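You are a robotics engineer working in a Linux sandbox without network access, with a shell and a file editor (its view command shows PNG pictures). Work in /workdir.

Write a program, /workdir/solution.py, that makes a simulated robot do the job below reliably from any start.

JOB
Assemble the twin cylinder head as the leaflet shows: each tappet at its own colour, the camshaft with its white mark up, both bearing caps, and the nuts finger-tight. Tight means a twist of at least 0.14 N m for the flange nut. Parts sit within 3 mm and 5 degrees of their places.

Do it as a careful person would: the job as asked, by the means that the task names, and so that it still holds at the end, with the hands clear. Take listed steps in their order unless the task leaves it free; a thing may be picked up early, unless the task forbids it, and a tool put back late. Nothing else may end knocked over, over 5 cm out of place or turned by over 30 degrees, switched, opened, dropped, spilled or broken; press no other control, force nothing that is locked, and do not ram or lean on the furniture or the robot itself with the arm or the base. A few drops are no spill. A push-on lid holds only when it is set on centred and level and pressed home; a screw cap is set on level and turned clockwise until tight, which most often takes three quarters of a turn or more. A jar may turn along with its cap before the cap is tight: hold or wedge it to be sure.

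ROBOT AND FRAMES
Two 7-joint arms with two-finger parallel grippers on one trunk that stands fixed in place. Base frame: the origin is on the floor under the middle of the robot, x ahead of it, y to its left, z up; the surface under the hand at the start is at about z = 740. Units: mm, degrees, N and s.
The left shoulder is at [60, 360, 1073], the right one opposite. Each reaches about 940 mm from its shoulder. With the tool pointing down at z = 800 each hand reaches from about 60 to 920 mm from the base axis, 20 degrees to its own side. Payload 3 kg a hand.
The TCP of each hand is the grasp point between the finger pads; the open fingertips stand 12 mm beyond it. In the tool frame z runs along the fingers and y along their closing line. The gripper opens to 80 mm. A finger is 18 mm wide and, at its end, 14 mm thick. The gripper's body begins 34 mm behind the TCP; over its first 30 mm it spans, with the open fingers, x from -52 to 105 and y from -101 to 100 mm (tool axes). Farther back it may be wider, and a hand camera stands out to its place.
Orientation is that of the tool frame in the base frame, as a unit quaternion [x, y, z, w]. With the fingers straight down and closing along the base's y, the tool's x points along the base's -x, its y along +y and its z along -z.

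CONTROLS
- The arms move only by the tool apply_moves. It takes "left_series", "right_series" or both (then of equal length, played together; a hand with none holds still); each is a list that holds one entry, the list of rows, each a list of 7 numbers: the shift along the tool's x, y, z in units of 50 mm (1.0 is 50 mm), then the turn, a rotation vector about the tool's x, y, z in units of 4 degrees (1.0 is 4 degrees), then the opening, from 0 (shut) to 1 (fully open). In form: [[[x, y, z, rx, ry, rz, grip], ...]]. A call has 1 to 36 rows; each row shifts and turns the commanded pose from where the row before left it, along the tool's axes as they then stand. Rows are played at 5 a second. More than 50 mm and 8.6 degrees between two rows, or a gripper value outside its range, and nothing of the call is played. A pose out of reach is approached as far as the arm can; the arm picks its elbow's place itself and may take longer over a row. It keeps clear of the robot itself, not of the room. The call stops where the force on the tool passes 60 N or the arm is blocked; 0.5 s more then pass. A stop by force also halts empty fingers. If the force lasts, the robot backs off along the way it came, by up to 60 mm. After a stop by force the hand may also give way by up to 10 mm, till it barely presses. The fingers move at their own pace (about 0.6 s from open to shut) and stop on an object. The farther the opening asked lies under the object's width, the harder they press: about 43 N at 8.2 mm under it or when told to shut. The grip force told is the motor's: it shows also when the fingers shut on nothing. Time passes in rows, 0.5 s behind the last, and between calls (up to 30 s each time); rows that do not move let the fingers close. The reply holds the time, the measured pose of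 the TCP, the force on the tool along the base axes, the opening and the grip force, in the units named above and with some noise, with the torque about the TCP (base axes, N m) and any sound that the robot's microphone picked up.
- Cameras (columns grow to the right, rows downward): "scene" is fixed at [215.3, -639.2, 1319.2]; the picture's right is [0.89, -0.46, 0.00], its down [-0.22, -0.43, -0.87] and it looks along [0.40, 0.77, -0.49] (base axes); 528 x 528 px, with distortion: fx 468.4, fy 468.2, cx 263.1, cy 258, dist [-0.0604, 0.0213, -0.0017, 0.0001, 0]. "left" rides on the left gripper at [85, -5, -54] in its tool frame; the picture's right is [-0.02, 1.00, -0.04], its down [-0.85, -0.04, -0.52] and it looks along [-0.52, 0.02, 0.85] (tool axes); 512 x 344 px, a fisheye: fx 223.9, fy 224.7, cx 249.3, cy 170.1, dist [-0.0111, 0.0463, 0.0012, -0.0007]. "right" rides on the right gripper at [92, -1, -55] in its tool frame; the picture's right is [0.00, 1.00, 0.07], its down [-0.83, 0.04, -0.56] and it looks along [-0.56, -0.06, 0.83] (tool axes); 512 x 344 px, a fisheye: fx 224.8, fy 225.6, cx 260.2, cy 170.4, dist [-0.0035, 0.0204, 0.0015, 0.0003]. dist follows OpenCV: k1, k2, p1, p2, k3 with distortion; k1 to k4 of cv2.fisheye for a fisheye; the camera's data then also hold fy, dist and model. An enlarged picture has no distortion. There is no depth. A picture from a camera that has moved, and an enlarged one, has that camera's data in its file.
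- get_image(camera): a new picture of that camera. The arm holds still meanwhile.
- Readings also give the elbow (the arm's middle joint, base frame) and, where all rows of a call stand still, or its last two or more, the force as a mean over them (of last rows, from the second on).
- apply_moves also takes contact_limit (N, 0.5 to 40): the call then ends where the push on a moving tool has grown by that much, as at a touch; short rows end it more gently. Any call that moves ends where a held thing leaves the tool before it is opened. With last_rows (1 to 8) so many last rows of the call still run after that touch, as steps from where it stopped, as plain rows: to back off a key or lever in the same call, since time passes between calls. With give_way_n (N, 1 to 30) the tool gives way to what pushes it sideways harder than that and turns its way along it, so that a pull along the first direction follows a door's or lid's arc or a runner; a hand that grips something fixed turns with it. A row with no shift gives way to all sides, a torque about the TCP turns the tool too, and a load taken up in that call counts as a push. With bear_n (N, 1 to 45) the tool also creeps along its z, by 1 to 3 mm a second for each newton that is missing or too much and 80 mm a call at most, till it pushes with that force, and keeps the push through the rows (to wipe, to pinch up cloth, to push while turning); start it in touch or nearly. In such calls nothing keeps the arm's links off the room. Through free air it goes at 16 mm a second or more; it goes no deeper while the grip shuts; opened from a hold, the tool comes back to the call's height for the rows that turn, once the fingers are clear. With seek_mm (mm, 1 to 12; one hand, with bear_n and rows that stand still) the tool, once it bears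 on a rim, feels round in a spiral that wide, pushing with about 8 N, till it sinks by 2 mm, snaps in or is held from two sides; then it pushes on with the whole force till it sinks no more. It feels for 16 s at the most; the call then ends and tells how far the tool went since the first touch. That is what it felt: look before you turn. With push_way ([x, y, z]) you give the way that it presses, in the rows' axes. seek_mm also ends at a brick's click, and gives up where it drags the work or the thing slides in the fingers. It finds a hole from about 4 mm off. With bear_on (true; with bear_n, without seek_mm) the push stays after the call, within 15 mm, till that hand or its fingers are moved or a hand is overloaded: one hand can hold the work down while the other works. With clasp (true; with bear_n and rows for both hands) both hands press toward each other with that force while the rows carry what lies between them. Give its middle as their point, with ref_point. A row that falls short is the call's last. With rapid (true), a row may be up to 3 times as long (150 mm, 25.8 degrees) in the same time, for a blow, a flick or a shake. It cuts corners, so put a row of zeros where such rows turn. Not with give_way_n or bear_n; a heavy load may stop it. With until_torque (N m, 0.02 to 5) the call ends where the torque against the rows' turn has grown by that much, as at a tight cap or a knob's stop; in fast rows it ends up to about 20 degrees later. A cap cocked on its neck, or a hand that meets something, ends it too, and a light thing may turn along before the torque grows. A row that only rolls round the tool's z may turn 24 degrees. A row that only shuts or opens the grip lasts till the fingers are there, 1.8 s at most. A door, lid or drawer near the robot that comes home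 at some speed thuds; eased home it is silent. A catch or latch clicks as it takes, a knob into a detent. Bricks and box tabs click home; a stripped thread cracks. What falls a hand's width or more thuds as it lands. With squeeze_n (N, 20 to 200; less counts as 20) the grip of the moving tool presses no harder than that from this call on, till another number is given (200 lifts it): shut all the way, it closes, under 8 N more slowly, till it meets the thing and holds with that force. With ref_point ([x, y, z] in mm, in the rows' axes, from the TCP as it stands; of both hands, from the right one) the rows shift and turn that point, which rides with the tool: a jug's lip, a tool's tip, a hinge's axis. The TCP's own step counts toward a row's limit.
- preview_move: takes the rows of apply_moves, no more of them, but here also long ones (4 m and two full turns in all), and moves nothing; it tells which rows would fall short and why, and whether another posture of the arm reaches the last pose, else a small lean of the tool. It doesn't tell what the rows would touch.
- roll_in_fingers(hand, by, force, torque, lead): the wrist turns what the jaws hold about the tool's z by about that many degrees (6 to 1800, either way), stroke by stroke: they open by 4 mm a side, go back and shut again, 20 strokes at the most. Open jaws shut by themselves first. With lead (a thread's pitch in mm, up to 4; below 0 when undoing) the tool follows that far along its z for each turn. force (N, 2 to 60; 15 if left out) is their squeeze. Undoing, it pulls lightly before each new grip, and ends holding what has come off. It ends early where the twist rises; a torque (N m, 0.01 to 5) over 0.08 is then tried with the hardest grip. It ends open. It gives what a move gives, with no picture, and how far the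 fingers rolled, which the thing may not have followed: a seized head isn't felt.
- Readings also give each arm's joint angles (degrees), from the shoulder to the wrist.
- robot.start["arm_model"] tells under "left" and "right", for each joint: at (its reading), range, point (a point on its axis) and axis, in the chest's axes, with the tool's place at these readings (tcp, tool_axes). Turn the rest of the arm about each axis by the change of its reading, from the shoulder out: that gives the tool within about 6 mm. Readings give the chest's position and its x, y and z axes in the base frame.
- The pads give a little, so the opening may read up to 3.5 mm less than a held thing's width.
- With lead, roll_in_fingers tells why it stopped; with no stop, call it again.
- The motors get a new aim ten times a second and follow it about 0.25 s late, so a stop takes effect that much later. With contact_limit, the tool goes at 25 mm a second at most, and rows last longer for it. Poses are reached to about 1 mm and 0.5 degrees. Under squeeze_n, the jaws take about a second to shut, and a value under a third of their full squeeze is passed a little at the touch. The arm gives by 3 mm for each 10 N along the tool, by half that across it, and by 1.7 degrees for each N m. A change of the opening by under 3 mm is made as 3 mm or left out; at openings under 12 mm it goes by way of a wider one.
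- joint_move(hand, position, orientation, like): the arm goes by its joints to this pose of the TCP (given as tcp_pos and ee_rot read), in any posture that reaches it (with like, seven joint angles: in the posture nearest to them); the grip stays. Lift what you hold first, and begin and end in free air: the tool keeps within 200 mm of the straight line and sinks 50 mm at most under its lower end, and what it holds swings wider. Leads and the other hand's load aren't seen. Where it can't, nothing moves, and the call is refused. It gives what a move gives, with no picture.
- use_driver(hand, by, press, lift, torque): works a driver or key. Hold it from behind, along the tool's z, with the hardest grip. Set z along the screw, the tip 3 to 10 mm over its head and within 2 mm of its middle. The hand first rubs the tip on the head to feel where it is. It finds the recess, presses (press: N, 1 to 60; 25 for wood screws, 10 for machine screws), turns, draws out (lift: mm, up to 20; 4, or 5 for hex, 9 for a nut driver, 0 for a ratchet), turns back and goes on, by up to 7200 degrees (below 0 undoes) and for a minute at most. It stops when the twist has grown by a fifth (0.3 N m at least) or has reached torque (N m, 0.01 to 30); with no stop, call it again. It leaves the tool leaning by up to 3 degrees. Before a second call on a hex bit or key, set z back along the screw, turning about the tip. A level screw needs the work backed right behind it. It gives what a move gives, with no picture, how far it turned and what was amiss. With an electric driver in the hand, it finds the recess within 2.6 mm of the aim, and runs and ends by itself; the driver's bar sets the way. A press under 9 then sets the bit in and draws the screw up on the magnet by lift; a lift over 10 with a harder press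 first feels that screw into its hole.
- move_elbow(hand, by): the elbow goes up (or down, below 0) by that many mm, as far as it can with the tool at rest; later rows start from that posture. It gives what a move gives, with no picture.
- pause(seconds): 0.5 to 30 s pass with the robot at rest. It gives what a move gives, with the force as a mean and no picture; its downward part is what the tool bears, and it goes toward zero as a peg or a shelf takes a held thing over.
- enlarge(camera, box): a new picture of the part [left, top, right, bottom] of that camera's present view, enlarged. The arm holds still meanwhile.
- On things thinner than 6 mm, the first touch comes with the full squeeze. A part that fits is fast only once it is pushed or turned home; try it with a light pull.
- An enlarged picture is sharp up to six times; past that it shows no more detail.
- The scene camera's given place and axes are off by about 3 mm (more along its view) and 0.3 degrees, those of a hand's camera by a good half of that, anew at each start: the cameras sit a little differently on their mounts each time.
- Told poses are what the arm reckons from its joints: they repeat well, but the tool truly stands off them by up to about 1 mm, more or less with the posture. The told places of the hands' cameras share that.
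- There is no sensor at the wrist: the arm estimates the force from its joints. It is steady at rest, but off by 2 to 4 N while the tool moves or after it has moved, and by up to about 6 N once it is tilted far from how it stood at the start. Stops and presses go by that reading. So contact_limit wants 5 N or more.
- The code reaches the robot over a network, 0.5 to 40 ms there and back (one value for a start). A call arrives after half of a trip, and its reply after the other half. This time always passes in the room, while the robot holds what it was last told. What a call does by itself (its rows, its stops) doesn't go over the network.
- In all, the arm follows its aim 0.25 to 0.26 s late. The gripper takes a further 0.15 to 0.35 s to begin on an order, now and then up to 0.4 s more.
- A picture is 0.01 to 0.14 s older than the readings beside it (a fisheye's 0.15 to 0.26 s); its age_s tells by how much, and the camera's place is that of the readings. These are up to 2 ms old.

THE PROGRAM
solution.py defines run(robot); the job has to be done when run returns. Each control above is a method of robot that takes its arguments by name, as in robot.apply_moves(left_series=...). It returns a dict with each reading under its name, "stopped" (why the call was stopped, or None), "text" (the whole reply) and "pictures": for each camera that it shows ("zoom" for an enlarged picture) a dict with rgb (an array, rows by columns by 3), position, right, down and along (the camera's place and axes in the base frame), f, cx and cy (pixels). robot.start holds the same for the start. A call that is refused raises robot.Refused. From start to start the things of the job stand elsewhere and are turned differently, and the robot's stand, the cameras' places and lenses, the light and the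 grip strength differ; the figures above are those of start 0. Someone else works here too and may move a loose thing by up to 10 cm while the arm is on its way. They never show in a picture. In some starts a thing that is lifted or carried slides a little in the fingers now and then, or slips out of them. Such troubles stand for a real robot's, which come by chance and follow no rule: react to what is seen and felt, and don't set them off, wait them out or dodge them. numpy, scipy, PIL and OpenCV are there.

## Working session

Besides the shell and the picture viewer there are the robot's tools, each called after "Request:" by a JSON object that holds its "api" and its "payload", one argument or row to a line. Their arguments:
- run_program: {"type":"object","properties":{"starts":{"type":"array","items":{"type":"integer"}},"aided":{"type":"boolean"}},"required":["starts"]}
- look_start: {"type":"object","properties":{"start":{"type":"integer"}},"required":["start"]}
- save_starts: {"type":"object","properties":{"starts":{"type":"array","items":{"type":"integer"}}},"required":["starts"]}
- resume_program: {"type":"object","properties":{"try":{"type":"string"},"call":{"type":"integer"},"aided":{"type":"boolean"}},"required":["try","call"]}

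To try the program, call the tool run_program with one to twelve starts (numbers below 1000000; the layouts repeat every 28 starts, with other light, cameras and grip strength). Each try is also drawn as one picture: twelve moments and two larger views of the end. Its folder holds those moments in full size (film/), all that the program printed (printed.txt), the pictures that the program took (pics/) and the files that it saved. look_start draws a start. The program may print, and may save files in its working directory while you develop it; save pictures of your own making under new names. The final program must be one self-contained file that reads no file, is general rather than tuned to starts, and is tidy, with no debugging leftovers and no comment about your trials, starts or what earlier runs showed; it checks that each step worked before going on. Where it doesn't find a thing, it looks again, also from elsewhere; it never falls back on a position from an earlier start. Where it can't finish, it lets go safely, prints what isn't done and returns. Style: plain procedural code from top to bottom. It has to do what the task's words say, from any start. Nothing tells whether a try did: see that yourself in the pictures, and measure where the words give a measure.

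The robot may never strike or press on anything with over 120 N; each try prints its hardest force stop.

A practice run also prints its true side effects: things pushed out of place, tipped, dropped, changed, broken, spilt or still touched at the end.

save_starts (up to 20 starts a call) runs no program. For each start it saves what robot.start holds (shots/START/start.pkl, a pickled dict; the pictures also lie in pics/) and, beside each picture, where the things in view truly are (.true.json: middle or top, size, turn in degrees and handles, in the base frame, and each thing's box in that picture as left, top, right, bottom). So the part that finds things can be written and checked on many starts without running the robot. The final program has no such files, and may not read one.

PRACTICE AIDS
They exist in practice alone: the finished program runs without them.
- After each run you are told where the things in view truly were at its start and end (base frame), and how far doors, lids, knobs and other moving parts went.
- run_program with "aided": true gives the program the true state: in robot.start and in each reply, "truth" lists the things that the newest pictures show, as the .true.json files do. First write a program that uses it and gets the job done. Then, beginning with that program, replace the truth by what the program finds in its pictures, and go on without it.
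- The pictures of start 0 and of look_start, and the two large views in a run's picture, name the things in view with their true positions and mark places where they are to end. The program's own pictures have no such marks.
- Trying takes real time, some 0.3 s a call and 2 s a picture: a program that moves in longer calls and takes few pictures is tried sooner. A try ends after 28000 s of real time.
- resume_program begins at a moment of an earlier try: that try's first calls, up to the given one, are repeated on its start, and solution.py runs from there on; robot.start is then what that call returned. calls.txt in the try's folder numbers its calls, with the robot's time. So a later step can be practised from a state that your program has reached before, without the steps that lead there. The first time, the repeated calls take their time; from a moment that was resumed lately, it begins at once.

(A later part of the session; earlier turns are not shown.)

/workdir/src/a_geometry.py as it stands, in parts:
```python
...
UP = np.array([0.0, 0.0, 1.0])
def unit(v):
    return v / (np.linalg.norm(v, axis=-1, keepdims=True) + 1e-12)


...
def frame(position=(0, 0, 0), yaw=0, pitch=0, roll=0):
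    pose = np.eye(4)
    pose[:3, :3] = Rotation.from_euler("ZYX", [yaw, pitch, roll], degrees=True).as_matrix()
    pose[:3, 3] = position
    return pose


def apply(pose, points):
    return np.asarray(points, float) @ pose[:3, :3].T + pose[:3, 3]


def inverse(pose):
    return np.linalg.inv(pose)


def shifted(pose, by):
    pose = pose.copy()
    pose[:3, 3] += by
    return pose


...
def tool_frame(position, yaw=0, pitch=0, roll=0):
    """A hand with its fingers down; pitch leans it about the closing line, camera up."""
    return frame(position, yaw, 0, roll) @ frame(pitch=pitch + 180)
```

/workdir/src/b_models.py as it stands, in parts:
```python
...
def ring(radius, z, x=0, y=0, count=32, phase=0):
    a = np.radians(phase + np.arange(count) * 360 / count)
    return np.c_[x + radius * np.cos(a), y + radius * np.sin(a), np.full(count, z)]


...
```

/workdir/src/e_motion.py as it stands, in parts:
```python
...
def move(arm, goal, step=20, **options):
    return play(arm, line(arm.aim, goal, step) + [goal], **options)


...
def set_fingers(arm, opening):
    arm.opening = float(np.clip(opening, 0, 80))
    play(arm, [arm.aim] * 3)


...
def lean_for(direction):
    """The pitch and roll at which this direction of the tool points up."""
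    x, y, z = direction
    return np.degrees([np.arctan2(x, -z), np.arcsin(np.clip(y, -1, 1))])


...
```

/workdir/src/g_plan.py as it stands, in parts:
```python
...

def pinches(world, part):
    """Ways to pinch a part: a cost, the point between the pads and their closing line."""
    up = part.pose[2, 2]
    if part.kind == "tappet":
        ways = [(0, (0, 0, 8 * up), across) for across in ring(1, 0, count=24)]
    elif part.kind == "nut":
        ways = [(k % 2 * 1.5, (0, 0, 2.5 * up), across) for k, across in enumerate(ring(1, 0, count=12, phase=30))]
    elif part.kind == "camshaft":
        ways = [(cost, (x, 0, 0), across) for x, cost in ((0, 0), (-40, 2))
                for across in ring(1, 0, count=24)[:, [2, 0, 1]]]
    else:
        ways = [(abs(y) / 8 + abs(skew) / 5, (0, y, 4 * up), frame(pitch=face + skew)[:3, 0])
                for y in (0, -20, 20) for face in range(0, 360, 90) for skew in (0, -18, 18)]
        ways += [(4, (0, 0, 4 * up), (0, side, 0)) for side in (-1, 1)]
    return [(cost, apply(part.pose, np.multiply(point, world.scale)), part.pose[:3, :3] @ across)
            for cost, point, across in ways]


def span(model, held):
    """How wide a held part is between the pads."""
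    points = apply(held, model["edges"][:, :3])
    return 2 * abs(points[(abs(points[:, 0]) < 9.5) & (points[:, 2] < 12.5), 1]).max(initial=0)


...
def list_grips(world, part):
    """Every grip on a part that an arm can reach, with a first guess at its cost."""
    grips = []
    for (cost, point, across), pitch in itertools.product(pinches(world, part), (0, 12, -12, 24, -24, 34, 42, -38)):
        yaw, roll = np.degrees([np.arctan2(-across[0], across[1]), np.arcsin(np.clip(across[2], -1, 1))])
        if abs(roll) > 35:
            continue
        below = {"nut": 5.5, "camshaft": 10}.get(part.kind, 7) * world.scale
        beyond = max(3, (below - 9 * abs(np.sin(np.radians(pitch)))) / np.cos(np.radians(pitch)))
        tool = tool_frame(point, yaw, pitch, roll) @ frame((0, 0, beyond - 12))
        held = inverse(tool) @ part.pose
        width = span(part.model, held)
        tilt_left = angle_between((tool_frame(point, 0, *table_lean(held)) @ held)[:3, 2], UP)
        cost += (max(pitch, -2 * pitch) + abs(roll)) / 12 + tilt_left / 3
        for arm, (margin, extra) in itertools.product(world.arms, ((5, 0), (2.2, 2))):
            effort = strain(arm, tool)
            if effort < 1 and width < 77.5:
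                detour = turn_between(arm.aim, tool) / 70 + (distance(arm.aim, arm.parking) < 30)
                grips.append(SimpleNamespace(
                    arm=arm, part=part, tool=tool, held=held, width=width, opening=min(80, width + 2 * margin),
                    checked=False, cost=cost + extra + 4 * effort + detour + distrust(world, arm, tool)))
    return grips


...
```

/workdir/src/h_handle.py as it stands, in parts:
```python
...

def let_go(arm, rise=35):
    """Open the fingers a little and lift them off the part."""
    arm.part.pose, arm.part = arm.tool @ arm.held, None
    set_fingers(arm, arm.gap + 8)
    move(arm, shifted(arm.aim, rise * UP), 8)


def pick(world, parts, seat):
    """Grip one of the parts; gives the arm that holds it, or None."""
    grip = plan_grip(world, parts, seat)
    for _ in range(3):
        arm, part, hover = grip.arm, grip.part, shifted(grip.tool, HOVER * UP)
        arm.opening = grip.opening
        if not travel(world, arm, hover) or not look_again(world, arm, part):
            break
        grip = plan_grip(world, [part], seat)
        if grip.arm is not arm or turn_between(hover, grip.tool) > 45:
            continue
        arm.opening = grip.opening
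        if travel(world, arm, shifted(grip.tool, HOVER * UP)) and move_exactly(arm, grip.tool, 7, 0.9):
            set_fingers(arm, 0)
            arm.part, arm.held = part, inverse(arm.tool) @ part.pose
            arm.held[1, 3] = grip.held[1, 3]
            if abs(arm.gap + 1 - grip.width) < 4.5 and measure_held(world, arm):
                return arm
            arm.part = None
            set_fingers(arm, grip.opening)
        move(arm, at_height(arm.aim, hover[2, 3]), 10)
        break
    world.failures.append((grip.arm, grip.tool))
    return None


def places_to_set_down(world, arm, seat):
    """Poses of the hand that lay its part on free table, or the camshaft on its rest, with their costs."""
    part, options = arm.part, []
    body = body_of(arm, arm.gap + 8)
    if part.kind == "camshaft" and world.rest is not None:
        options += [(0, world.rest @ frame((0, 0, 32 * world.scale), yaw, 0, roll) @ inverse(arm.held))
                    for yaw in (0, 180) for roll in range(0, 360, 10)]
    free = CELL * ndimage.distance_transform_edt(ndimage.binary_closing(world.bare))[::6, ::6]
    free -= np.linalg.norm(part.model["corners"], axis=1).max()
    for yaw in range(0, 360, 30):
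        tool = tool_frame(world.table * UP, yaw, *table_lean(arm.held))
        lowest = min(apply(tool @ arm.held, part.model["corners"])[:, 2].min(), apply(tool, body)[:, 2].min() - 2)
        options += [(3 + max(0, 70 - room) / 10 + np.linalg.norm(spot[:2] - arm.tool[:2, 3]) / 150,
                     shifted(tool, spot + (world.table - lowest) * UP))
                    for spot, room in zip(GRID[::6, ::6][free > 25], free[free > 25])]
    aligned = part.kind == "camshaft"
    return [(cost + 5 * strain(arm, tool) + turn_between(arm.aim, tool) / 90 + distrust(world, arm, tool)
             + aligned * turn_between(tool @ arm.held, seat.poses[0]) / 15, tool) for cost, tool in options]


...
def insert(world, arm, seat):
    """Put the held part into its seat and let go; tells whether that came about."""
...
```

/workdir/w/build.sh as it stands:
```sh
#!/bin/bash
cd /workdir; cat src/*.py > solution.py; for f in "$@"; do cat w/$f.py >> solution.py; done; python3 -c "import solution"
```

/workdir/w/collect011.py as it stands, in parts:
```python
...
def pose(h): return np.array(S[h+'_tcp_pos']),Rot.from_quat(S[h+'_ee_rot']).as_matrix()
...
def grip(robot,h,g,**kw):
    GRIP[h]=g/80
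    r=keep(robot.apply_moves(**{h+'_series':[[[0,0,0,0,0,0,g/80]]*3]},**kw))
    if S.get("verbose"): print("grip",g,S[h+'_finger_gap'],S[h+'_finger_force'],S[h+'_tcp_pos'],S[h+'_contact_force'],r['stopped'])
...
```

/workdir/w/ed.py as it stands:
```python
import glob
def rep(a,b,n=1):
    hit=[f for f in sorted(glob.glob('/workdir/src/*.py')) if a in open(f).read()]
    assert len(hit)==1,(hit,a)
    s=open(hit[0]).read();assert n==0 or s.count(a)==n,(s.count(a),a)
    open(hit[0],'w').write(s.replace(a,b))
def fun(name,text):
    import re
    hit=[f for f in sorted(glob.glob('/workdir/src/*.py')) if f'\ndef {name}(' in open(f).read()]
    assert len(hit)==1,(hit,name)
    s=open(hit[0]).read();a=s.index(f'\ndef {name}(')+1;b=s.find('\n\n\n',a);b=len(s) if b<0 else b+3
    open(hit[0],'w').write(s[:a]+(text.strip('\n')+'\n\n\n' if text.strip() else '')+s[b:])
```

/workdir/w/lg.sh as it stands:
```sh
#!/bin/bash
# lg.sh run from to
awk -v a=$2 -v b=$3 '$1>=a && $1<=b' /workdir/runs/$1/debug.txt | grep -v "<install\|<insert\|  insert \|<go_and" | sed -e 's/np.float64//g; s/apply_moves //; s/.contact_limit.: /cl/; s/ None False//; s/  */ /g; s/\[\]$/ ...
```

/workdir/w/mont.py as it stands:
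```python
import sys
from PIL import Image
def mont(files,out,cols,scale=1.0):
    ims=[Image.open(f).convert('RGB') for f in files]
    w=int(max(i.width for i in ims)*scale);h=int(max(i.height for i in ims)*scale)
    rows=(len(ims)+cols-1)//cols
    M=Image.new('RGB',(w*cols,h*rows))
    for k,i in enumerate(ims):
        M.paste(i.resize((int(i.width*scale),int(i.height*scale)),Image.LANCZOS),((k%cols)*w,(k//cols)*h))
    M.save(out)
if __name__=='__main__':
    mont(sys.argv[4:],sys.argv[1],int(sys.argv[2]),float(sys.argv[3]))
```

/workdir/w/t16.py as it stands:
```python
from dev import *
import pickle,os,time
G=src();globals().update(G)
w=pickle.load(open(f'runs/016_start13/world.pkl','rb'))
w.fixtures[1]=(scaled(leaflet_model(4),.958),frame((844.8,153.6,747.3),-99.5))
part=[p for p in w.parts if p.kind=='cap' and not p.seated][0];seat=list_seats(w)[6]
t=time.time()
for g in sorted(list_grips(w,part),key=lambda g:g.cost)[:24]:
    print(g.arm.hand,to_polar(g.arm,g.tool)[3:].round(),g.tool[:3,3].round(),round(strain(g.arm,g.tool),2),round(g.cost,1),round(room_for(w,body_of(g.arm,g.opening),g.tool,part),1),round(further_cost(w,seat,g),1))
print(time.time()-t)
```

```bash
cd /workdir && cat > w/e5.py <<'E'
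import sys;sys.path.insert(0,'w')
from ed import *
fun('pinches','''
def pinches(world, part):
    """Ways to pinch a part: a cost, the point between the pads, their closing line and a twist.

    With a twist the hand stands askew, and the part turns into line as the fingers shut.
    """
    up = part.pose[2, 2]
    if part.kind == "tappet":
        ways = [(0, (0, 0, 8 * up), across, 0) for across in ring(1, 0, count=24)]
    elif part.kind == "nut":
        ways = [(k % 2 * 1.5, (0, 0, 2.5 * up), across, 0) for k, across in enumerate(ring(1, 0, count=12, phase=30))]
    elif part.kind == "camshaft":
        ways = [(cost, (x, 0, 0), across, 0) for x, cost in ((0, 0), (-40, 2))
                for across in ring(1, 0, count=24)[:, [2, 0, 1]]]
    else:
        ways = [((abs(y) + abs(twist)) / 8, (0, y, 4 * up), across, twist)
                for y in (0, -20, 20) for across in ring(1, 0, count=4)[:, [0, 2, 1]] for twist in (0, -20, 20, -35, 35)]
        ways += [(4, (0, 0, 4 * up), (0, side, 0), 0) for side in (-1, 1)]
    return [(cost, apply(part.pose, np.multiply(point, world.scale)), part.pose[:3, :3] @ across, twist)
            for cost, point, across, twist in ways]
''')
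fun('table_lean','''
def table_lean(kind, held):
    """The pitch and roll, as far as the table allows, that bring a held part nearest to upright."""
    up = held[:3, 2]
    level = np.cross(held[:3, 0 if kind == "camshaft" else 1], (0, 1, 0))
    if kind in ("cap", "camshaft") and np.linalg.norm(level) > 0.7 and up[2] > -0.3:
        up = (0, np.copysign(1, up[1]), 0) - np.sign(level[2]) * level
    return np.clip(lean_for(up), (-26, -27), (42, 27))
''')
rep("for (cost, point, across), pitch in itertools.product(pinches(world, part), (0, 12, -12, 24, -24, 34, 42, -38)):",
    "pitches = (0, 12, -12, 24, -24, 34, 42, -38)\n    for (cost, point, across, twist), pitch in itertools.product(pinches(world, part), pitches):")
rep('''        tool = tool_frame(point, yaw, pitch, roll) @ frame((0, 0, beyond - 12))
        held = inverse(tool) @ part.pose
        width = span(part.model, held)
''','''        square, tool = (tool_frame(point, yaw + turn, pitch, roll) @ frame((0, 0, beyond - 12)) for turn in (0, twist))
        held = inverse(square) @ part.pose
        width = span(part.model, inverse(tool) @ part.pose)
''')
rep("table_lean(held))","table_lean(part.kind, held))")
rep("table_lean(arm.held))","table_lean(part.kind, arm.held))")
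rep("held=held, width=width, opening","held=held, opening")
rep('''part, inverse(arm.tool) @ part.pose
''','''part, inverse(arm.tool) @ grip.tool @ grip.held
''')
rep("abs(arm.gap + 1 - grip.width)","abs(arm.gap + 1 - span(part.model, grip.held))")
fun('let_go','''
def let_go(arm, rise=35):
    """Open the fingers a little and lift them off; a cap that stands on an edge is nudged over first."""
    part, arm.part = arm.part, None
    part.pose = arm.tool @ arm.held
    set_fingers(arm, arm.gap + 8)
    if part.kind == "cap" and part.pose[2, 2] < 0.7:
        move(arm, shifted(arm.aim, -20 * unit(part.pose[:3, 2] * (1, 1, 0))), 3, contact_limit=8)
    move(arm, shifted(arm.aim, rise * UP), 8)
''')
E
python3 w/e5.py && w/build.sh quick debug; sed -i 's/\[:24\]:/[:60]:\n  if further_cost(w,seat,g)<99:/' w/t16.py; python3 w/t16.py | head -8
```

```text
right [-174.   34.   -0.] [ 871. -142.  767.] 0.62 10.1 4.7 13.8
right [-174.   42.   -0.] [ 870. -142.  766.] 0.52 10.5 8.1 12.6
right [-175.   24.   -0.] [ 853. -141.  767.] 0.61 11.8 10 12.0
right [  5. -24.   0.] [ 853. -141.  767.] 0.61 11.8 10 0.0
right [-175.   34.   -0.] [ 852. -142.  767.] 0.44 11.9 10 12.0
right [-159.   34.   -0.] [ 871. -143.  767.] 0.68 12.0 10 12.0
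right [-159.   24.   -0.] [ 872. -142.  767.] 0.9 12.1 4.4 13.9
right [-174.   34.   -0.] [ 871. -142.  767.] 0.62 12.1 4.7 13.8
```

Request:
{"api": "run_program", "payload": {
  "starts": [0,2,4,13]
}}

```text
start 0: the program ran to its end; ended at 64 s after 50 calls; force stops 0; side effects: none; picture: runs/017_start0/film.png
truly, at the start (base frame, mm): red tappet middle [542.0, 429.0, 754.0], turned 46.0 degrees; yellow tappet middle [489.0, 509.0, 754.0], turned -53.0 degrees; green tappet middle [624.0, 403.0, 754.0], turned 122.0 degrees; blue tappet middle [566.0, 330.0, 754.0], turned -146.0 degrees; camshaft middle [493.0, 134.0, 775.0], turned -95.0 degrees; bearing cap middle [656.0, -123.0, 750.0], turned -148.0 degrees; bearing cap middle [662.0, -261.0, 750.0], turned 98.0 degrees; flange nut middle [445.0, -126.0, 748.0], turned -157.0 degrees; flange nut middle [449.0, -187.0, 748.0], turned 12.0 degrees; flange nut middle [512.0, -41.0, 748.0], turned 15.0 degrees; flange nut middle [547.0, -198.0, 748.0], turned 101.0 degrees
truly, at the end (base frame, mm): red tappet middle [542.0, 429.0, 754.0], turned 46.0 degrees; yellow tappet middle [489.0, 509.0, 754.0], turned -53.0 degrees; green tappet middle [624.0, 403.0, 754.0], turned 122.0 degrees; blue tappet middle [566.0, 330.0, 754.0], turned -146.0 degrees; camshaft middle [493.0, 134.0, 775.0], turned -95.0 degrees; bearing cap middle [656.0, -123.0, 750.0], turned -148.0 degrees; bearing cap middle [662.0, -261.0, 750.0], turned 98.0 degrees; flange nut middle [445.0, -126.0, 748.0], turned -157.0 degrees; flange nut middle [449.0, -187.0, 748.0], turned 12.0 degrees; flange nut middle [512.0, -41.0, 748.0], turned 15.0 degrees; flange nut middle [547.0, -198.0, 748.0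], turned 101.0 degrees
lution.py", line 1575, in _fmt
    if hasattr(x, 'checked'): return '%s %s w%.1f c%.1f' % (x.arm.hand, _fmt(x.tool), x.width, x.cost)
                                                                                      ^^^^^^^
AttributeError: 'types.SimpleNamespace' object has no attribute 'width'

real 76 cpu 23

start 2: the program ran to its end; ended at 87 s after 62 calls; force stops 0; side effects: none; picture: runs/017_start2/film.png
truly, at the start (base frame, mm): red tappet middle [608.0, 292.0, 751.0], turned 65.0 degrees; yellow tappet middle [556.0, 342.0, 751.0], turned -142.0 degrees; green tappet middle [446.0, 369.0, 751.0], turned -105.0 degrees; blue tappet middle [532.0, 195.0, 751.0], turned 31.0 degrees; camshaft middle [407.0, 30.0, 758.0], turned 92.0 degrees; bearing cap middle [625.0, -283.0, 747.0], turned -50.0 degrees; bearing cap middle [559.0, -389.0, 747.0], turned -94.0 degrees; flange nut middle [378.0, -185.0, 746.0], turned 95.0 degrees; flange nut middle [392.0, -376.0, 746.0], turned -54.0 degrees; flange nut middle [601.0, -225.0, 746.0], turned -11.0 degrees; flange nut middle [369.0, -248.0, 746.0], turned 164.0 degrees
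truly, at the end (base frame, mm): red tappet middle [608.0, 292.0, 751.0], turned 65.0 degrees; yellow tappet middle [556.0, 342.0, 751.0], turned -142.0 degrees; green tappet middle [446.0, 369.0, 751.0], turned -105.0 degrees; blue tappet middle [532.0, 195.0, 751.0], turned 31.0 degrees; camshaft middle [407.0, 30.0, 758.0], turned 92.0 degrees; bearing cap middle [625.0, -283.0, 747.0], turned -50.0 degrees; bearing cap middle [559.0, -389.0, 747.0], turned -94.0 degrees; flange nut middle [378.0, -185.0, 746.0], turned 95.0 degrees; flange nut middle [392.0, -376.0, 746.0], turned -54.0 degrees; flange nut middle [601.0, -225.0, 746.0], turned -11.0 degrees; flange nut middle [369.0, -248.0, 746.0], turned 164.0 degrees
lution.py", line 1575, in _fmt
    if hasattr(x, 'checked'): return '%s %s w%.1f c%.1f' % (x.arm.hand, _fmt(x.tool), x.width, x.cost)
                                                                                      ^^^^^^^
AttributeError: 'types.SimpleNamespace' object has no attribute 'width'

real 100 cpu 29

start 4: the program ran to its end; ended at 65 s after 53 calls; force stops 0; side effects: none; picture: runs/017_start4/film.png
truly, at the start (base frame, mm): red tappet middle [446.0, 315.0, 748.0], turned -48.0 degrees; yellow tappet middle [399.0, 47.0, 748.0], turned 114.0 degrees; green tappet middle [511.0, 170.0, 748.0], turned -72.0 degrees; blue tappet middle [440.0, 173.0, 748.0], turned 15.0 degrees; camshaft middle [338.0, -19.0, 769.0], turned -95.0 degrees; bearing cap middle [648.0, -156.0, 744.0], turned -168.0 degrees; bearing cap middle [578.0, -307.0, 744.0], turned 167.0 degrees; flange nut middle [412.0, -253.0, 742.0], turned 57.0 degrees; flange nut middle [430.0, -299.0, 742.0], turned 140.0 degrees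; flange nut middle [331.0, -304.0, 742.0], turned 34.0 degrees; flange nut middle [482.0, -328.0, 742.0], turned 178.0 degrees; leaflet middle [808.0, -228.0, 869.0], turned -102.0 degrees
truly, at the end (base frame, mm): red tappet middle [446.0, 315.0, 748.0], turned -48.0 degrees; yellow tappet middle [399.0, 47.0, 748.0], turned 114.0 degrees; green tappet middle [511.0, 170.0, 748.0], turned -72.0 degrees; blue tappet middle [440.0, 173.0, 748.0], turned 15.0 degrees; camshaft middle [338.0, -19.0, 769.0], turned -95.0 degrees; bearing cap middle [648.0, -156.0, 744.0], turned -168.0 degrees; bearing cap middle [578.0, -307.0, 744.0], turned 167.0 degrees; flange nut middle [412.0, -253.0, 742.0], turned 57.0 degrees; flange nut middle [430.0, -299.0, 742.0], turned 140.0 degrees; flange nut middle [331.0, -304.0, 742.0], turned 34.0 degrees; flange nut middle [482.0, -328.0, 742.0], turned 178.0 degrees
lution.py", line 1575, in _fmt
    if hasattr(x, 'checked'): return '%s %s w%.1f c%.1f' % (x.arm.hand, _fmt(x.tool), x.width, x.cost)
                                                                                      ^^^^^^^
AttributeError: 'types.SimpleNamespace' object has no attribute 'width'

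real 87 cpu 24

start 13: the program ran to its end; ended at 64 s after 51 calls; force stops 0; side effects: none; picture: runs/017_start13/film.png
truly, at the start (base frame, mm): red tappet middle [667.0, 328.0, 759.0], turned -40.0 degrees; yellow tappet middle [573.0, 332.0, 759.0], turned -65.0 degrees; green tappet middle [539.0, 519.0, 759.0], turned -96.0 degrees; blue tappet middle [484.0, 288.0, 759.0], turned 35.0 degrees; camshaft middle [513.0, 92.0, 778.0], turned -89.0 degrees; bearing cap middle [877.0, -140.0, 755.0], turned 91.0 degrees; bearing cap middle [767.0, -288.0, 755.0], turned 178.0 degrees; flange nut middle [473.0, -80.0, 754.0], turned 179.0 degrees; flange nut middle [461.0, -117.0, 754.0], turned -114.0 degrees; flange nut middle [593.0, -115.0, 754.0], turned 10.0 degrees; flange nut middle [634.0, -363.0, 754.0], turned -118.0 degrees
truly, at the end (base frame, mm): red tappet middle [667.0, 328.0, 759.0], turned -40.0 degrees; yellow tappet middle [573.0, 332.0, 759.0], turned -65.0 degrees; green tappet middle [539.0, 519.0, 759.0], turned -96.0 degrees; blue tappet middle [484.0, 288.0, 759.0], turned 35.0 degrees; camshaft middle [513.0, 92.0, 778.0], turned -89.0 degrees; bearing cap middle [877.0, -140.0, 755.0], turned 91.0 degrees; bearing cap middle [767.0, -288.0, 755.0], turned 178.0 degrees; flange nut middle [473.0, -80.0, 754.0], turned 179.0 degrees; flange nut middle [461.0, -117.0, 754.0], turned -114.0 degrees; flange nut middle [593.0, -115.0, 754.0], turned 10.0 degrees; flange nut middle [634.0, -363.0, 754.0], turned -118.0 degrees
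lution.py", line 1575, in _fmt
    if hasattr(x, 'checked'): return '%s %s w%.1f c%.1f' % (x.arm.hand, _fmt(x.tool), x.width, x.cost)
                                                                                      ^^^^^^^
AttributeError: 'types.SimpleNamespace' object has no attribute 'width'

real 77 cpu 22
```

```bash
cd /workdir && sed -i 's/x.width, x.cost/x.opening, x.cost/' w/debug.py && w/build.sh quick debug
```

```text
(no output)
```

Request:
{"api": "run_program", "payload": {
  "starts": [0,2,4,13]
}}

```text
start 0: the program ran to its end; ended at 459 s after 277 calls; force stops 0; side effects: none; picture: runs/018_start0/film.png
truly, at the start (base frame, mm): red tappet middle [542.0, 429.0, 754.0], turned 46.0 degrees; yellow tappet middle [489.0, 509.0, 754.0], turned -53.0 degrees; green tappet middle [624.0, 403.0, 754.0], turned 122.0 degrees; blue tappet middle [566.0, 330.0, 754.0], turned -146.0 degrees; camshaft middle [493.0, 134.0, 775.0], turned -95.0 degrees; bearing cap middle [656.0, -123.0, 750.0], turned -148.0 degrees; bearing cap middle [662.0, -261.0, 750.0], turned 98.0 degrees; flange nut middle [445.0, -126.0, 748.0], turned -157.0 degrees; flange nut middle [449.0, -187.0, 748.0], turned 12.0 degrees; flange nut middle [512.0, -41.0, 748.0], turned 15.0 degrees; flange nut middle [547.0, -198.0, 748.0], turned 101.0 degrees
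truly, at the end (base frame, mm): red tappet middle [676.0, 167.0, 835.0], turned -50.0 degrees; yellow tappet middle [673.0, 125.0, 835.0], turned -60.0 degrees; green tappet middle [669.0, 83.0, 835.0], turned 123.0 degrees; blue tappet middle [666.0, 42.0, 835.0], turned -165.0 degrees; camshaft middle [672.0, 119.0, 864.0], turned -95.0 degrees; bearing cap middle [680.0, 203.0, 874.0], turned -95.0 degrees; bearing cap middle [662.0, 5.0, 874.0], turned 86.0 degrees; flange nut middle [709.0, 201.0, 897.0], turned -156.0 degrees; flange nut middle [691.0, 3.0, 897.0], turned 10.0 degrees; flange nut middle [650.0, 206.0, 897.0], turned 10.0 degrees; flange nut middle [633.0, 8.0, 897.0], turned 100.0 degrees
real 451 cpu 43 look_again@89 pick@89

start 2: the program ran to its end; ended at 472 s after 279 calls; force stops 0; side effects: none; picture: runs/018_start2/film.png
truly, at the start (base frame, mm): red tappet middle [608.0, 292.0, 751.0], turned 65.0 degrees; yellow tappet middle [556.0, 342.0, 751.0], turned -142.0 degrees; green tappet middle [446.0, 369.0, 751.0], turned -105.0 degrees; blue tappet middle [532.0, 195.0, 751.0], turned 31.0 degrees; camshaft middle [407.0, 30.0, 758.0], turned 92.0 degrees; bearing cap middle [625.0, -283.0, 747.0], turned -50.0 degrees; bearing cap middle [559.0, -389.0, 747.0], turned -94.0 degrees; flange nut middle [378.0, -185.0, 746.0], turned 95.0 degrees; flange nut middle [392.0, -376.0, 746.0], turned -54.0 degrees; flange nut middle [601.0, -225.0, 746.0], turned -11.0 degrees; flange nut middle [369.0, -248.0, 746.0], turned 164.0 degrees
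truly, at the end (base frame, mm): red tappet middle [618.0, 19.0, 825.0], turned -31.0 degrees; yellow tappet middle [614.0, -19.0, 825.0], turned -149.0 degrees; green tappet middle [610.0, -56.0, 825.0], turned -110.0 degrees; blue tappet middle [605.0, -94.0, 825.0], turned 24.0 degrees; camshaft middle [613.0, -24.0, 851.0], turned -96.0 degrees; bearing cap middle [621.0, 52.0, 860.0], turned -96.0 degrees; bearing cap middle [602.0, -127.0, 860.0], turned -96.0 degrees; flange nut middle [648.0, 49.0, 881.0], turned 99.0 degrees; flange nut middle [576.0, -124.0, 881.0], turned -51.0 degrees; flange nut middle [628.0, -130.0, 881.0], turned -6.0 degrees; flange nut middle [595.0, 55.0, 881.0], turned 159.0 degrees
real 454 cpu 46

start 4: the program ran to its end; ended at 659 s after 369 calls; force stops 0; side effects: none; picture: runs/018_start4/film.png
truly, at the start (base frame, mm): red tappet middle [446.0, 315.0, 748.0], turned -48.0 degrees; yellow tappet middle [399.0, 47.0, 748.0], turned 114.0 degrees; green tappet middle [511.0, 170.0, 748.0], turned -72.0 degrees; blue tappet middle [440.0, 173.0, 748.0], turned 15.0 degrees; camshaft middle [338.0, -19.0, 769.0], turned -95.0 degrees; bearing cap middle [648.0, -156.0, 744.0], turned -168.0 degrees; bearing cap middle [578.0, -307.0, 744.0], turned 167.0 degrees; flange nut middle [412.0, -253.0, 742.0], turned 57.0 degrees; flange nut middle [430.0, -299.0, 742.0], turned 140.0 degrees; flange nut middle [331.0, -304.0, 742.0], turned 34.0 degrees; flange nut middle [482.0, -328.0, 742.0], turned 178.0 degrees; leaflet middle [808.0, -228.0, 869.0], turned -102.0 degrees
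truly, at the end (base frame, mm): red tappet middle [522.0, 12.0, 828.0], turned -139.0 degrees; yellow tappet middle [518.0, -28.0, 828.0], turned 95.0 degrees; green tappet middle [515.0, -69.0, 828.0], turned -68.0 degrees; blue tappet middle [512.0, -110.0, 828.0], turned -31.0 degrees; camshaft middle [518.0, -34.0, 856.0], turned -95.0 degrees; bearing cap middle [508.0, -145.0, 865.0], turned -95.0 degrees; bearing cap middle [525.0, 48.0, 865.0], turned -94.0 degrees; flange nut middle [537.0, -148.0, 890.0], turned 55.0 degrees; flange nut middle [496.0, 50.0, 890.0], turned 145.0 degrees; flange nut middle [480.0, -143.0, 890.0], turned 40.0 degrees; flange nut middle [553.0, 46.0, 890.0], turned 175.0 degrees
real 623 cpu 95 pick@140 pick@147 pick@154 pick@162 pick@169 pick@176 line_up@190 pick@264 look_again@267 pick@267

start 13: the program ran to its end; ended at 430 s after 263 calls; force stops 0; side effects: none; picture: runs/018_start13/film.png
truly, at the start (base frame, mm): red tappet middle [667.0, 328.0, 759.0], turned -40.0 degrees; yellow tappet middle [573.0, 332.0, 759.0], turned -65.0 degrees; green tappet middle [539.0, 519.0, 759.0], turned -96.0 degrees; blue tappet middle [484.0, 288.0, 759.0], turned 35.0 degrees; camshaft middle [513.0, 92.0, 778.0], turned -89.0 degrees; bearing cap middle [877.0, -140.0, 755.0], turned 91.0 degrees; bearing cap middle [767.0, -288.0, 755.0], turned 178.0 degrees; flange nut middle [473.0, -80.0, 754.0], turned 179.0 degrees; flange nut middle [461.0, -117.0, 754.0], turned -114.0 degrees; flange nut middle [593.0, -115.0, 754.0], turned 10.0 degrees; flange nut middle [634.0, -363.0, 754.0], turned -118.0 degrees
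truly, at the end (base frame, mm): red tappet middle [693.0, 137.0, 832.0], turned -131.0 degrees; yellow tappet middle [693.0, 100.0, 832.0], turned -65.0 degrees; green tappet middle [694.0, 63.0, 832.0], turned -85.0 degrees; blue tappet middle [694.0, 26.0, 832.0], turned 32.0 degrees; camshaft middle [693.0, 94.0, 857.0], turned -89.0 degrees; bearing cap middle [695.0, -7.0, 865.0], turned 90.0 degrees; bearing cap middle [693.0, 169.0, 865.0], turned -90.0 degrees; flange nut middle [667.0, 169.0, 888.0], turned -179.0 degrees; flange nut middle [719.0, 170.0, 888.0], turned -119.0 degrees; flange nut middle [721.0, -7.0, 888.0], turned 15.0 degrees; flange nut middle [669.0, -7.0, 888.0], turned -120.0 degrees
real 411 cpu 41
```

```bash
cd /workdir; w/lg.sh 018_start4 133 156 230 | grep -v "<pick\| pick \|look_again"; w/lg.sh 018_start4 176 196 200 | grep -v "<pick\| pick \|look_again";  w/lg.sh 018_start4 258 267 200 | grep -v "<pick\| pick \|look_again"; grep -h "! short\|seek_mm" runs/018*/debug.txt | sed 's/  */ /g; s/.push_way[^}]*//'| cut -c1-300
```

```text
 133 228 travel left P([ 329.8 520.1 1122.7] y-0.0 t180.0) -> True 
 134 228 plan_grip ({camshaft P([336.8 -33.1 768.2] y-93.3 t86.3)}) seat -> right P([336.1 -33.1 769.7] y85.3 t153.7) w31.3 c28.5 [2.3s]
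 135 237 travel right P([336.1 -33.1 829.7] y85.3 t153.7) -> True 
 136 237 refit camshaft 0.42 (([0.57,-1.19,-0.32]),([0.96,0.05,-0.14]))
 137 237 plan_grip ({camshaft P([337.4 -34.3 767.8] y-107.6 t86.2)}) seat -> right P([336.6 -34.3 769.4] y84.7 t153.8) w31.3 c26.3 [1.9s]
 138 241 travel right P([336.6 -34.3 829.4] y84.7 t153.8) -> True 
 139 244 * {cl9} [335.8, -34.8, 790.8] F [-0.8, -0.4, -0.8] gap 31.2 ["stopped in row 10 (right hand): the force on the tool changed by as much as was asked; the commanded pose now lies on the row's line, as far along as the tool 
 141 246 plan_grip ({camshaft P([337.4 -34.3 767.8] y-107.6 t86.2)}) seat -> right P([336.6 -34.3 769.4] y84.7 t153.8) w31.3 c29.3 [2.5s]
 142 250 travel right P([336.6 -34.3 829.4] y84.7 t153.8) -> True 
 143 250 refit camshaft 0.42 (([1.95,0.66,-0.21]),([-0.33,-0.49,0.76]))
 144 250 plan_grip ({camshaft P([339.4 -33.7 767.6] y-104.0 t86.7)}) seat -> right P([338.6 -33.6 769.2] y85.6 t153.3) w31.3 c29.7 [2.4s]
 145 254 travel right P([338.6 -33.6 829.2] y85.6 t153.3) -> True 
 146 256 * {cl9} [338.6, -33.3, 794.4] F [-0.3, 1.0, 0.5] gap 31.2 ["stopped in row 9 (right hand): the force on the tool changed by as much as was asked; the commanded pose now lies on the row's line, as far along as the tool got
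 148 258 plan_grip ({camshaft P([339.4 -33.7 767.6] y-104.0 t86.7)}) seat -> right P([341.5 7.2 769.6] y85.6 t153.3) w31.3 c30.0 [2.4s]
 149 262 travel right P([341.5 7.2 829.6] y85.6 t153.3) -> True 
 150 262 refit camshaft 0.42 (([0.19,0.96,-0.11]),([-0.32,-0.15,0.04]))
 151 262 plan_grip ({camshaft P([339.5 -32.7 767.5] y-98.9 t86.9)}) seat -> right P([341.7 8.2 769.3] y85.8 t153.1) w31.3 c30.2 [2.6s]
 152 267 travel right P([341.7 8.2 829.3] y85.8 t153.1) -> True 
 153 269 * {cl9} [341.4, 8.3, 794.3] F [-0.3, -0.4, 0.8] gap 31.2 ["stopped in row 9 (right hand): the force on the tool changed by as much as was asked; the commanded pose now lies on the row's line, as far along as the tool got"
 155 271 plan_grip ({camshaft P([339.5 -32.7 767.5] y-98.9 t86.9)}) seat -> right P([338.7 -32.7 769.1] y-94.2 t153.1) w31.3 c30.4 [2.6s]
 177 318 plan_grip ({camshaft P([337.9 -31.3 768.7] y-95.1 t86.3)}) seat -> right P([340.5 9.5 770.3] y-94.8 t153.7) w31.3 c30.8 [2.8s]
 178 322 travel right P([340.5 9.5 830.3] y-94.8 t153.7) -> True 
 179 322 refit camshaft 0.47 (([-0.07,0.31,0.04]),([-0.18,-0.64,0.07]))
 181 335 travel right P([ 329.8 -519.9 1122.7] y-0.0 t180.0) -> True 
 182 335 plan_grip ({camshaft P([337.8 -31. 768.7] y-92.7 t86.9)}) seat -> left P([340.4 9.9 770.2] y-94.7 t153.1) w31.3 c31.0 [2.7s]
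 184 344 travel left P([340.4 9.9 830.2] y-94.7 t153.1) -> True 
 185 344 refit camshaft 0.43 (([-1.35,-0.79,0.18]),([0.05,0.,0.]))
 186 344 plan_grip ({camshaft P([336.5 -31.8 768.9] y-93.7 t86.9)}) seat -> left P([339. 9.1 770.4] y-94.7 t153.1) w31.3 c28.5 [2.3s]
 187 348 travel left P([339. 9.1 830.4] y-94.7 t153.1) -> True 
 189 353 shut 20.9
 190 353 refit camshaft 0.42 (([0.52,0.08,0.08]),([-0.46,0.06,0.52]))
 190 353 measure_held left -> True 
 190 353 line_up left seat
 190 353 <line_up -> None 
 190 353 set_down left seat
 192 357 travel left P([339.8 7. 805.4] y-94.9 t179.4) -> True 
 193 360 * {cl8} [339.9, 6.1, 771.5] F [3.2, -0.2, -6.0] gap 20.9 
 195 365 forget {camshaft P([336.5 -34.1 769.4] y-94.1 t60.3)} -> None 
 195 365 <set_down -> None 
 195 365 survey 
 195 365 go_and_see [ 336.47 -34.11 1155.69] [336.47 -34.11 735.69]
 258 472 refit cap 0.75 (([0.3,0.39,-0.78]),([0.06,0.08,0.09]))
 259 472 plan_grip ({cap P([ 648.3 -155.9 743.5] y12.4 t0.5)}) seat -> right P([ 649. -157. 754.] y-57.6 t168.0) w39.5 c4.6 
 260 473 travel right P([ 649. -157. 814.] y-57.6 t168.0) -> True 
 262 478 shut 0.0
 265 483 plan_grip ({cap P([ 648.3 -155.9 743.5] y12.4 t0.5)}) seat -> right P([ 649. -157. 754.] y-57.6 t168.0) w39.5 c7.6 
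 266 484 travel right P([ 649. -157. 814.] y-57.6 t168.0) -> True 
 267 484 refit cap 0.00 None
 267 484 forget {cap P([ 648.3 -155.9 743.5] y12.4 t0.5)} -> None 
 267 484 survey 
 267 484 go_and_see [ 648.32 -155.85 1155.69] [ 648.32 -155.85 735.69]
 110 176 * apply_moves {'bear_n': 8, 'seek_mm': 3, } [668.7, 83.8, 850.7] F [-16.9, 2.4, 11.4] gap 30.2 []
 110 176 ! short left [ -0.3 0.2 -12.3] 2.8 [9.7, 38.2, 16.5, 98.7, -14.0, 45.3, -14.4] []
 210 346 * apply_moves {'bear_n': 8, 'seek_mm': 3, } [707.9, 200.8, 905.7] F [1.9, -1.1, 2.4] gap 12.9 ['stopped in row 3 (left hand): it sank and bears again, or is held from two sides; the commanded pose is now the measured one']
 123 178 * apply_moves {'bear_n': 8, 'seek_mm': 3, } [694.7, 27.3, 847.1] F [1.6, 0.5, 1.1] gap 26.4 ['stopped in row 3 (left hand): it sank and bears again, or is held from two sides; the commanded pose is now the measured one']
 181 280 * apply_moves {'bear_n': 8, 'seek_mm': 3, } [667.8, -7.0, 877.1] F [0.3, 1.4, -0.6] gap 17.6 ['stopped in row 3 (right hand): it sank and bears again, or is held from two sides; the commanded pose is now the measured one']
 233 380 * apply_moves {'bear_n': 8, 'seek_mm': 3, } [595.2, 55.2, 890.8] F [-0.5, -0.1, 0.2] gap 11.6 ['stopped in row 3 (left hand): it sank and bears again, or is held from two sides; the commanded pose is now the measured one']
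 257 433 * apply_moves {'bear_n': 8, 'seek_mm': 3, } [628.3, -131.7, 891.0] F [0.4, -0.3, 1.3] gap 11.6 ['stopped in row 3 (right hand): it sank and bears again, or is held from two sides; the commanded pose is now the measured one']
 74 113 * apply_moves {'bear_n': 8, 'seek_mm': 3, } [521.9, 13.4, 844.6] F [-3.9, 1.6, 7.7] gap 29.3 []
 74 113 ! short left [ 0.4 0.3 -13.9] 1.1 [26.2, 25.2, 10.4, 121.5, -7.3, 33.7, -51.8] []
 110 169 * apply_moves {'bear_n': 8, 'seek_mm': 3, } [514.0, -68.5, 844.0] F [1.0, -0.4, 0.6] gap 29.3 ['stopped in row 3 (left hand): it sank and bears again, or is held from two sides; the commanded pose is now the measured one']
 128 211 * apply_moves {'bear_n': 8, 'seek_mm': 3, } [511.9, -108.5, 843.6] F [-8.3, 13.9, 8.6] gap 29.3 []
 128 211 ! short left [ 0.4 0.1 -12.7] 3.4 [30.2, 36.5, 17.2, 103.3, -14.3, 42.7, -36.7] []
 304 545 * apply_moves {'bear_n': 8, 'seek_mm': 3, } [552.7, 47.1, 899.7] F [0.5, 2.2, -0.7] gap 12.5 ['stopped in row 3 (right hand): it sank and bears again, or is held from two sides; the commanded pose is now the measured one']
 323 578 * apply_moves {'bear_n': 8, 'seek_mm': 3, } [495.4, 51.1, 899.8] F [-0.7, 1.4, 0.6] gap 12.5 ['stopped in row 3 (right hand): it sank and bears again, or is held from two sides; the commanded pose is now the measured one']
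```

```bash
cd /workdir && grep "fit_camshaft\|find_long" runs/018_start4/debug.txt | sed 's/  */ /g'|cut -c1-150; w/lg.sh 018_start4 199 218 150 | grep "refit\|seat_err\|plan"; w/lg.sh 018_start4 119 131 200 | grep -v "<\|measure_h"; rm -f w/m.png; python3 w/mont.py w/m.png 3 0.8 runs/018_start4/o0{025,136,190,199,123,124}.jpg
```

```text
 24 33 find_long_thing [349.28 -11.36 763.69] 70 -> (P([337. -33.2 765.4] y-94.5 t0.0),0.49) 
 25 33 fit_camshaft P([337. -33.2 765.4] y-94.5 t0.0) () -> (P([336.8 -33.1 768.2] y-93.3 t86.3),0.53) [2.2s]
 26 33 find_long_thing [336.83 -33.14 735.69] 100 -> (P([336.3 -33.2 735.3] y85.4 t0.0),0.73) 
 210 385 find_long_thing [318.68 -34.92 763.69] 70 -> (P([334.5 -35.1 764.6] y-92.9 t0.0),0.33) 
 211 385 fit_camshaft P([334.5 -35.1 764.6] y-92.9 t0.0) () -> (P([333.9 -36.1 768.7] y-94.7 t7.3),0.49) [2.4s]
 212 385 plan_grip ({camshaft P([333.9 -36.1 768.7] y-94.7 t7.3)}) seat -> left P([333.4 -36.8 772.1] y-94.7 t166.0) w31.3 c4.7 
 215 400 refit camshaft 0.49 (([2.39,1.73,-0.46]),([-0.1,-1.41,0.1]))
 216 400 plan_grip ({camshaft P([336.3 -34.4 768.3] y-94.6 t8.8)}) seat -> left P([335.8 -35.1 771.6] y-94.6 t165.2) w31.3 c2.6 
 120 184 shut 29.3
 121 184 refit tappet 0.72 (([0.31,-0.06,0.67]),([-0.01,0.15,-0.09]))
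 121 184 line_up left seat
 123 190 travel left P([ 511.5 -109.5 869. ] y-94.9 t179.6) -> True 
 124 190 refit tappet 0.77 (([-0.04,0.03,0.74]),([0.13,-0.15,0.02]))
 125 190 head off [-0.31 0.15 1.67] [ 0.01 -0. 0.1 ] [(0.67)]
 126 192 lower_in left seat P([ 511.2 -109.3 843.8] y-94.6 t179.5)
 127 194 * {cl8} [511.5, -108.6, 856.3] F [0.9, 1.4, 0.4] gap 29.3 ["stopped in row 7 (left hand): the force on the tool changed by as much as was asked; the commanded pose now lies on the row's line,
 128 211 * {'bear_n': 8, 'seek_mm': 3, 'push_way': [0.007123729298286667, 0.0011179575176143305, 0.9999740009879626]} [511.9, -108.5, 843.6] F [-8.3, 13.9, 8.6] gap 29.3 
 128 211 ! short left [ 0.4 0.1 -12.7] 3.4 [30.2, 36.5, 17.2, 103.3, -14.3, 42.7, -36.7] 
 130 216 sits_well left {tappet P([ 511.6 -108.3 829.7] y-46.4 t0.9) blue False} seat
 131 216 refit tappet 0.82 (([-0.03,0.24,-1.35]),([-0.49,-0.17,-0.08]))
 131 216 seat_error left {tappet P([ 511.6 -108.3 829.7] y-46.4 t0.9) blue False} seat -> (1.37,0.52) 
 131 216 install seat[516.5 -48.1 855.1]
 131 216 pick ({camshaft P([336.8 -33.1 768.2] y-93.3 t86.3)}) seatTraceback (most recent call last):
  File "/workdir/w/mont.py", line 12, in <module>
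    mont(sys.argv[4:],sys.argv[1],int(sys.argv[2]),float(sys.argv[3]))
    ~~~~^^^^^^^^^^^^^^^^^^^^^^^^^^^^^^^^^^^^^^^^^^^^^^^^^^^^^^^^^^^^^^
  File "/workdir/w/mont.py", line 4, in mont
    ims=[Image.open(f).convert('RGB') for f in files]
         ~~~~~~~~~~^^^
    fp = builtins.open(filename, "rb")
FileNotFoundError: [Errno 2] No such file or directory: 'runs/018_start4/o0199.jpg'
```

View /workdir/w/m.png

```text
The path /workdir/w/m.png does not exist. Please provide a valid path.
```

```bash
cd /workdir && rm -f w/m.png; python3 w/mont.py w/m.png 3 0.85 runs/018_start4/o0{025,136,190,198,211,215}.jpg
```

```text
(no output)
```

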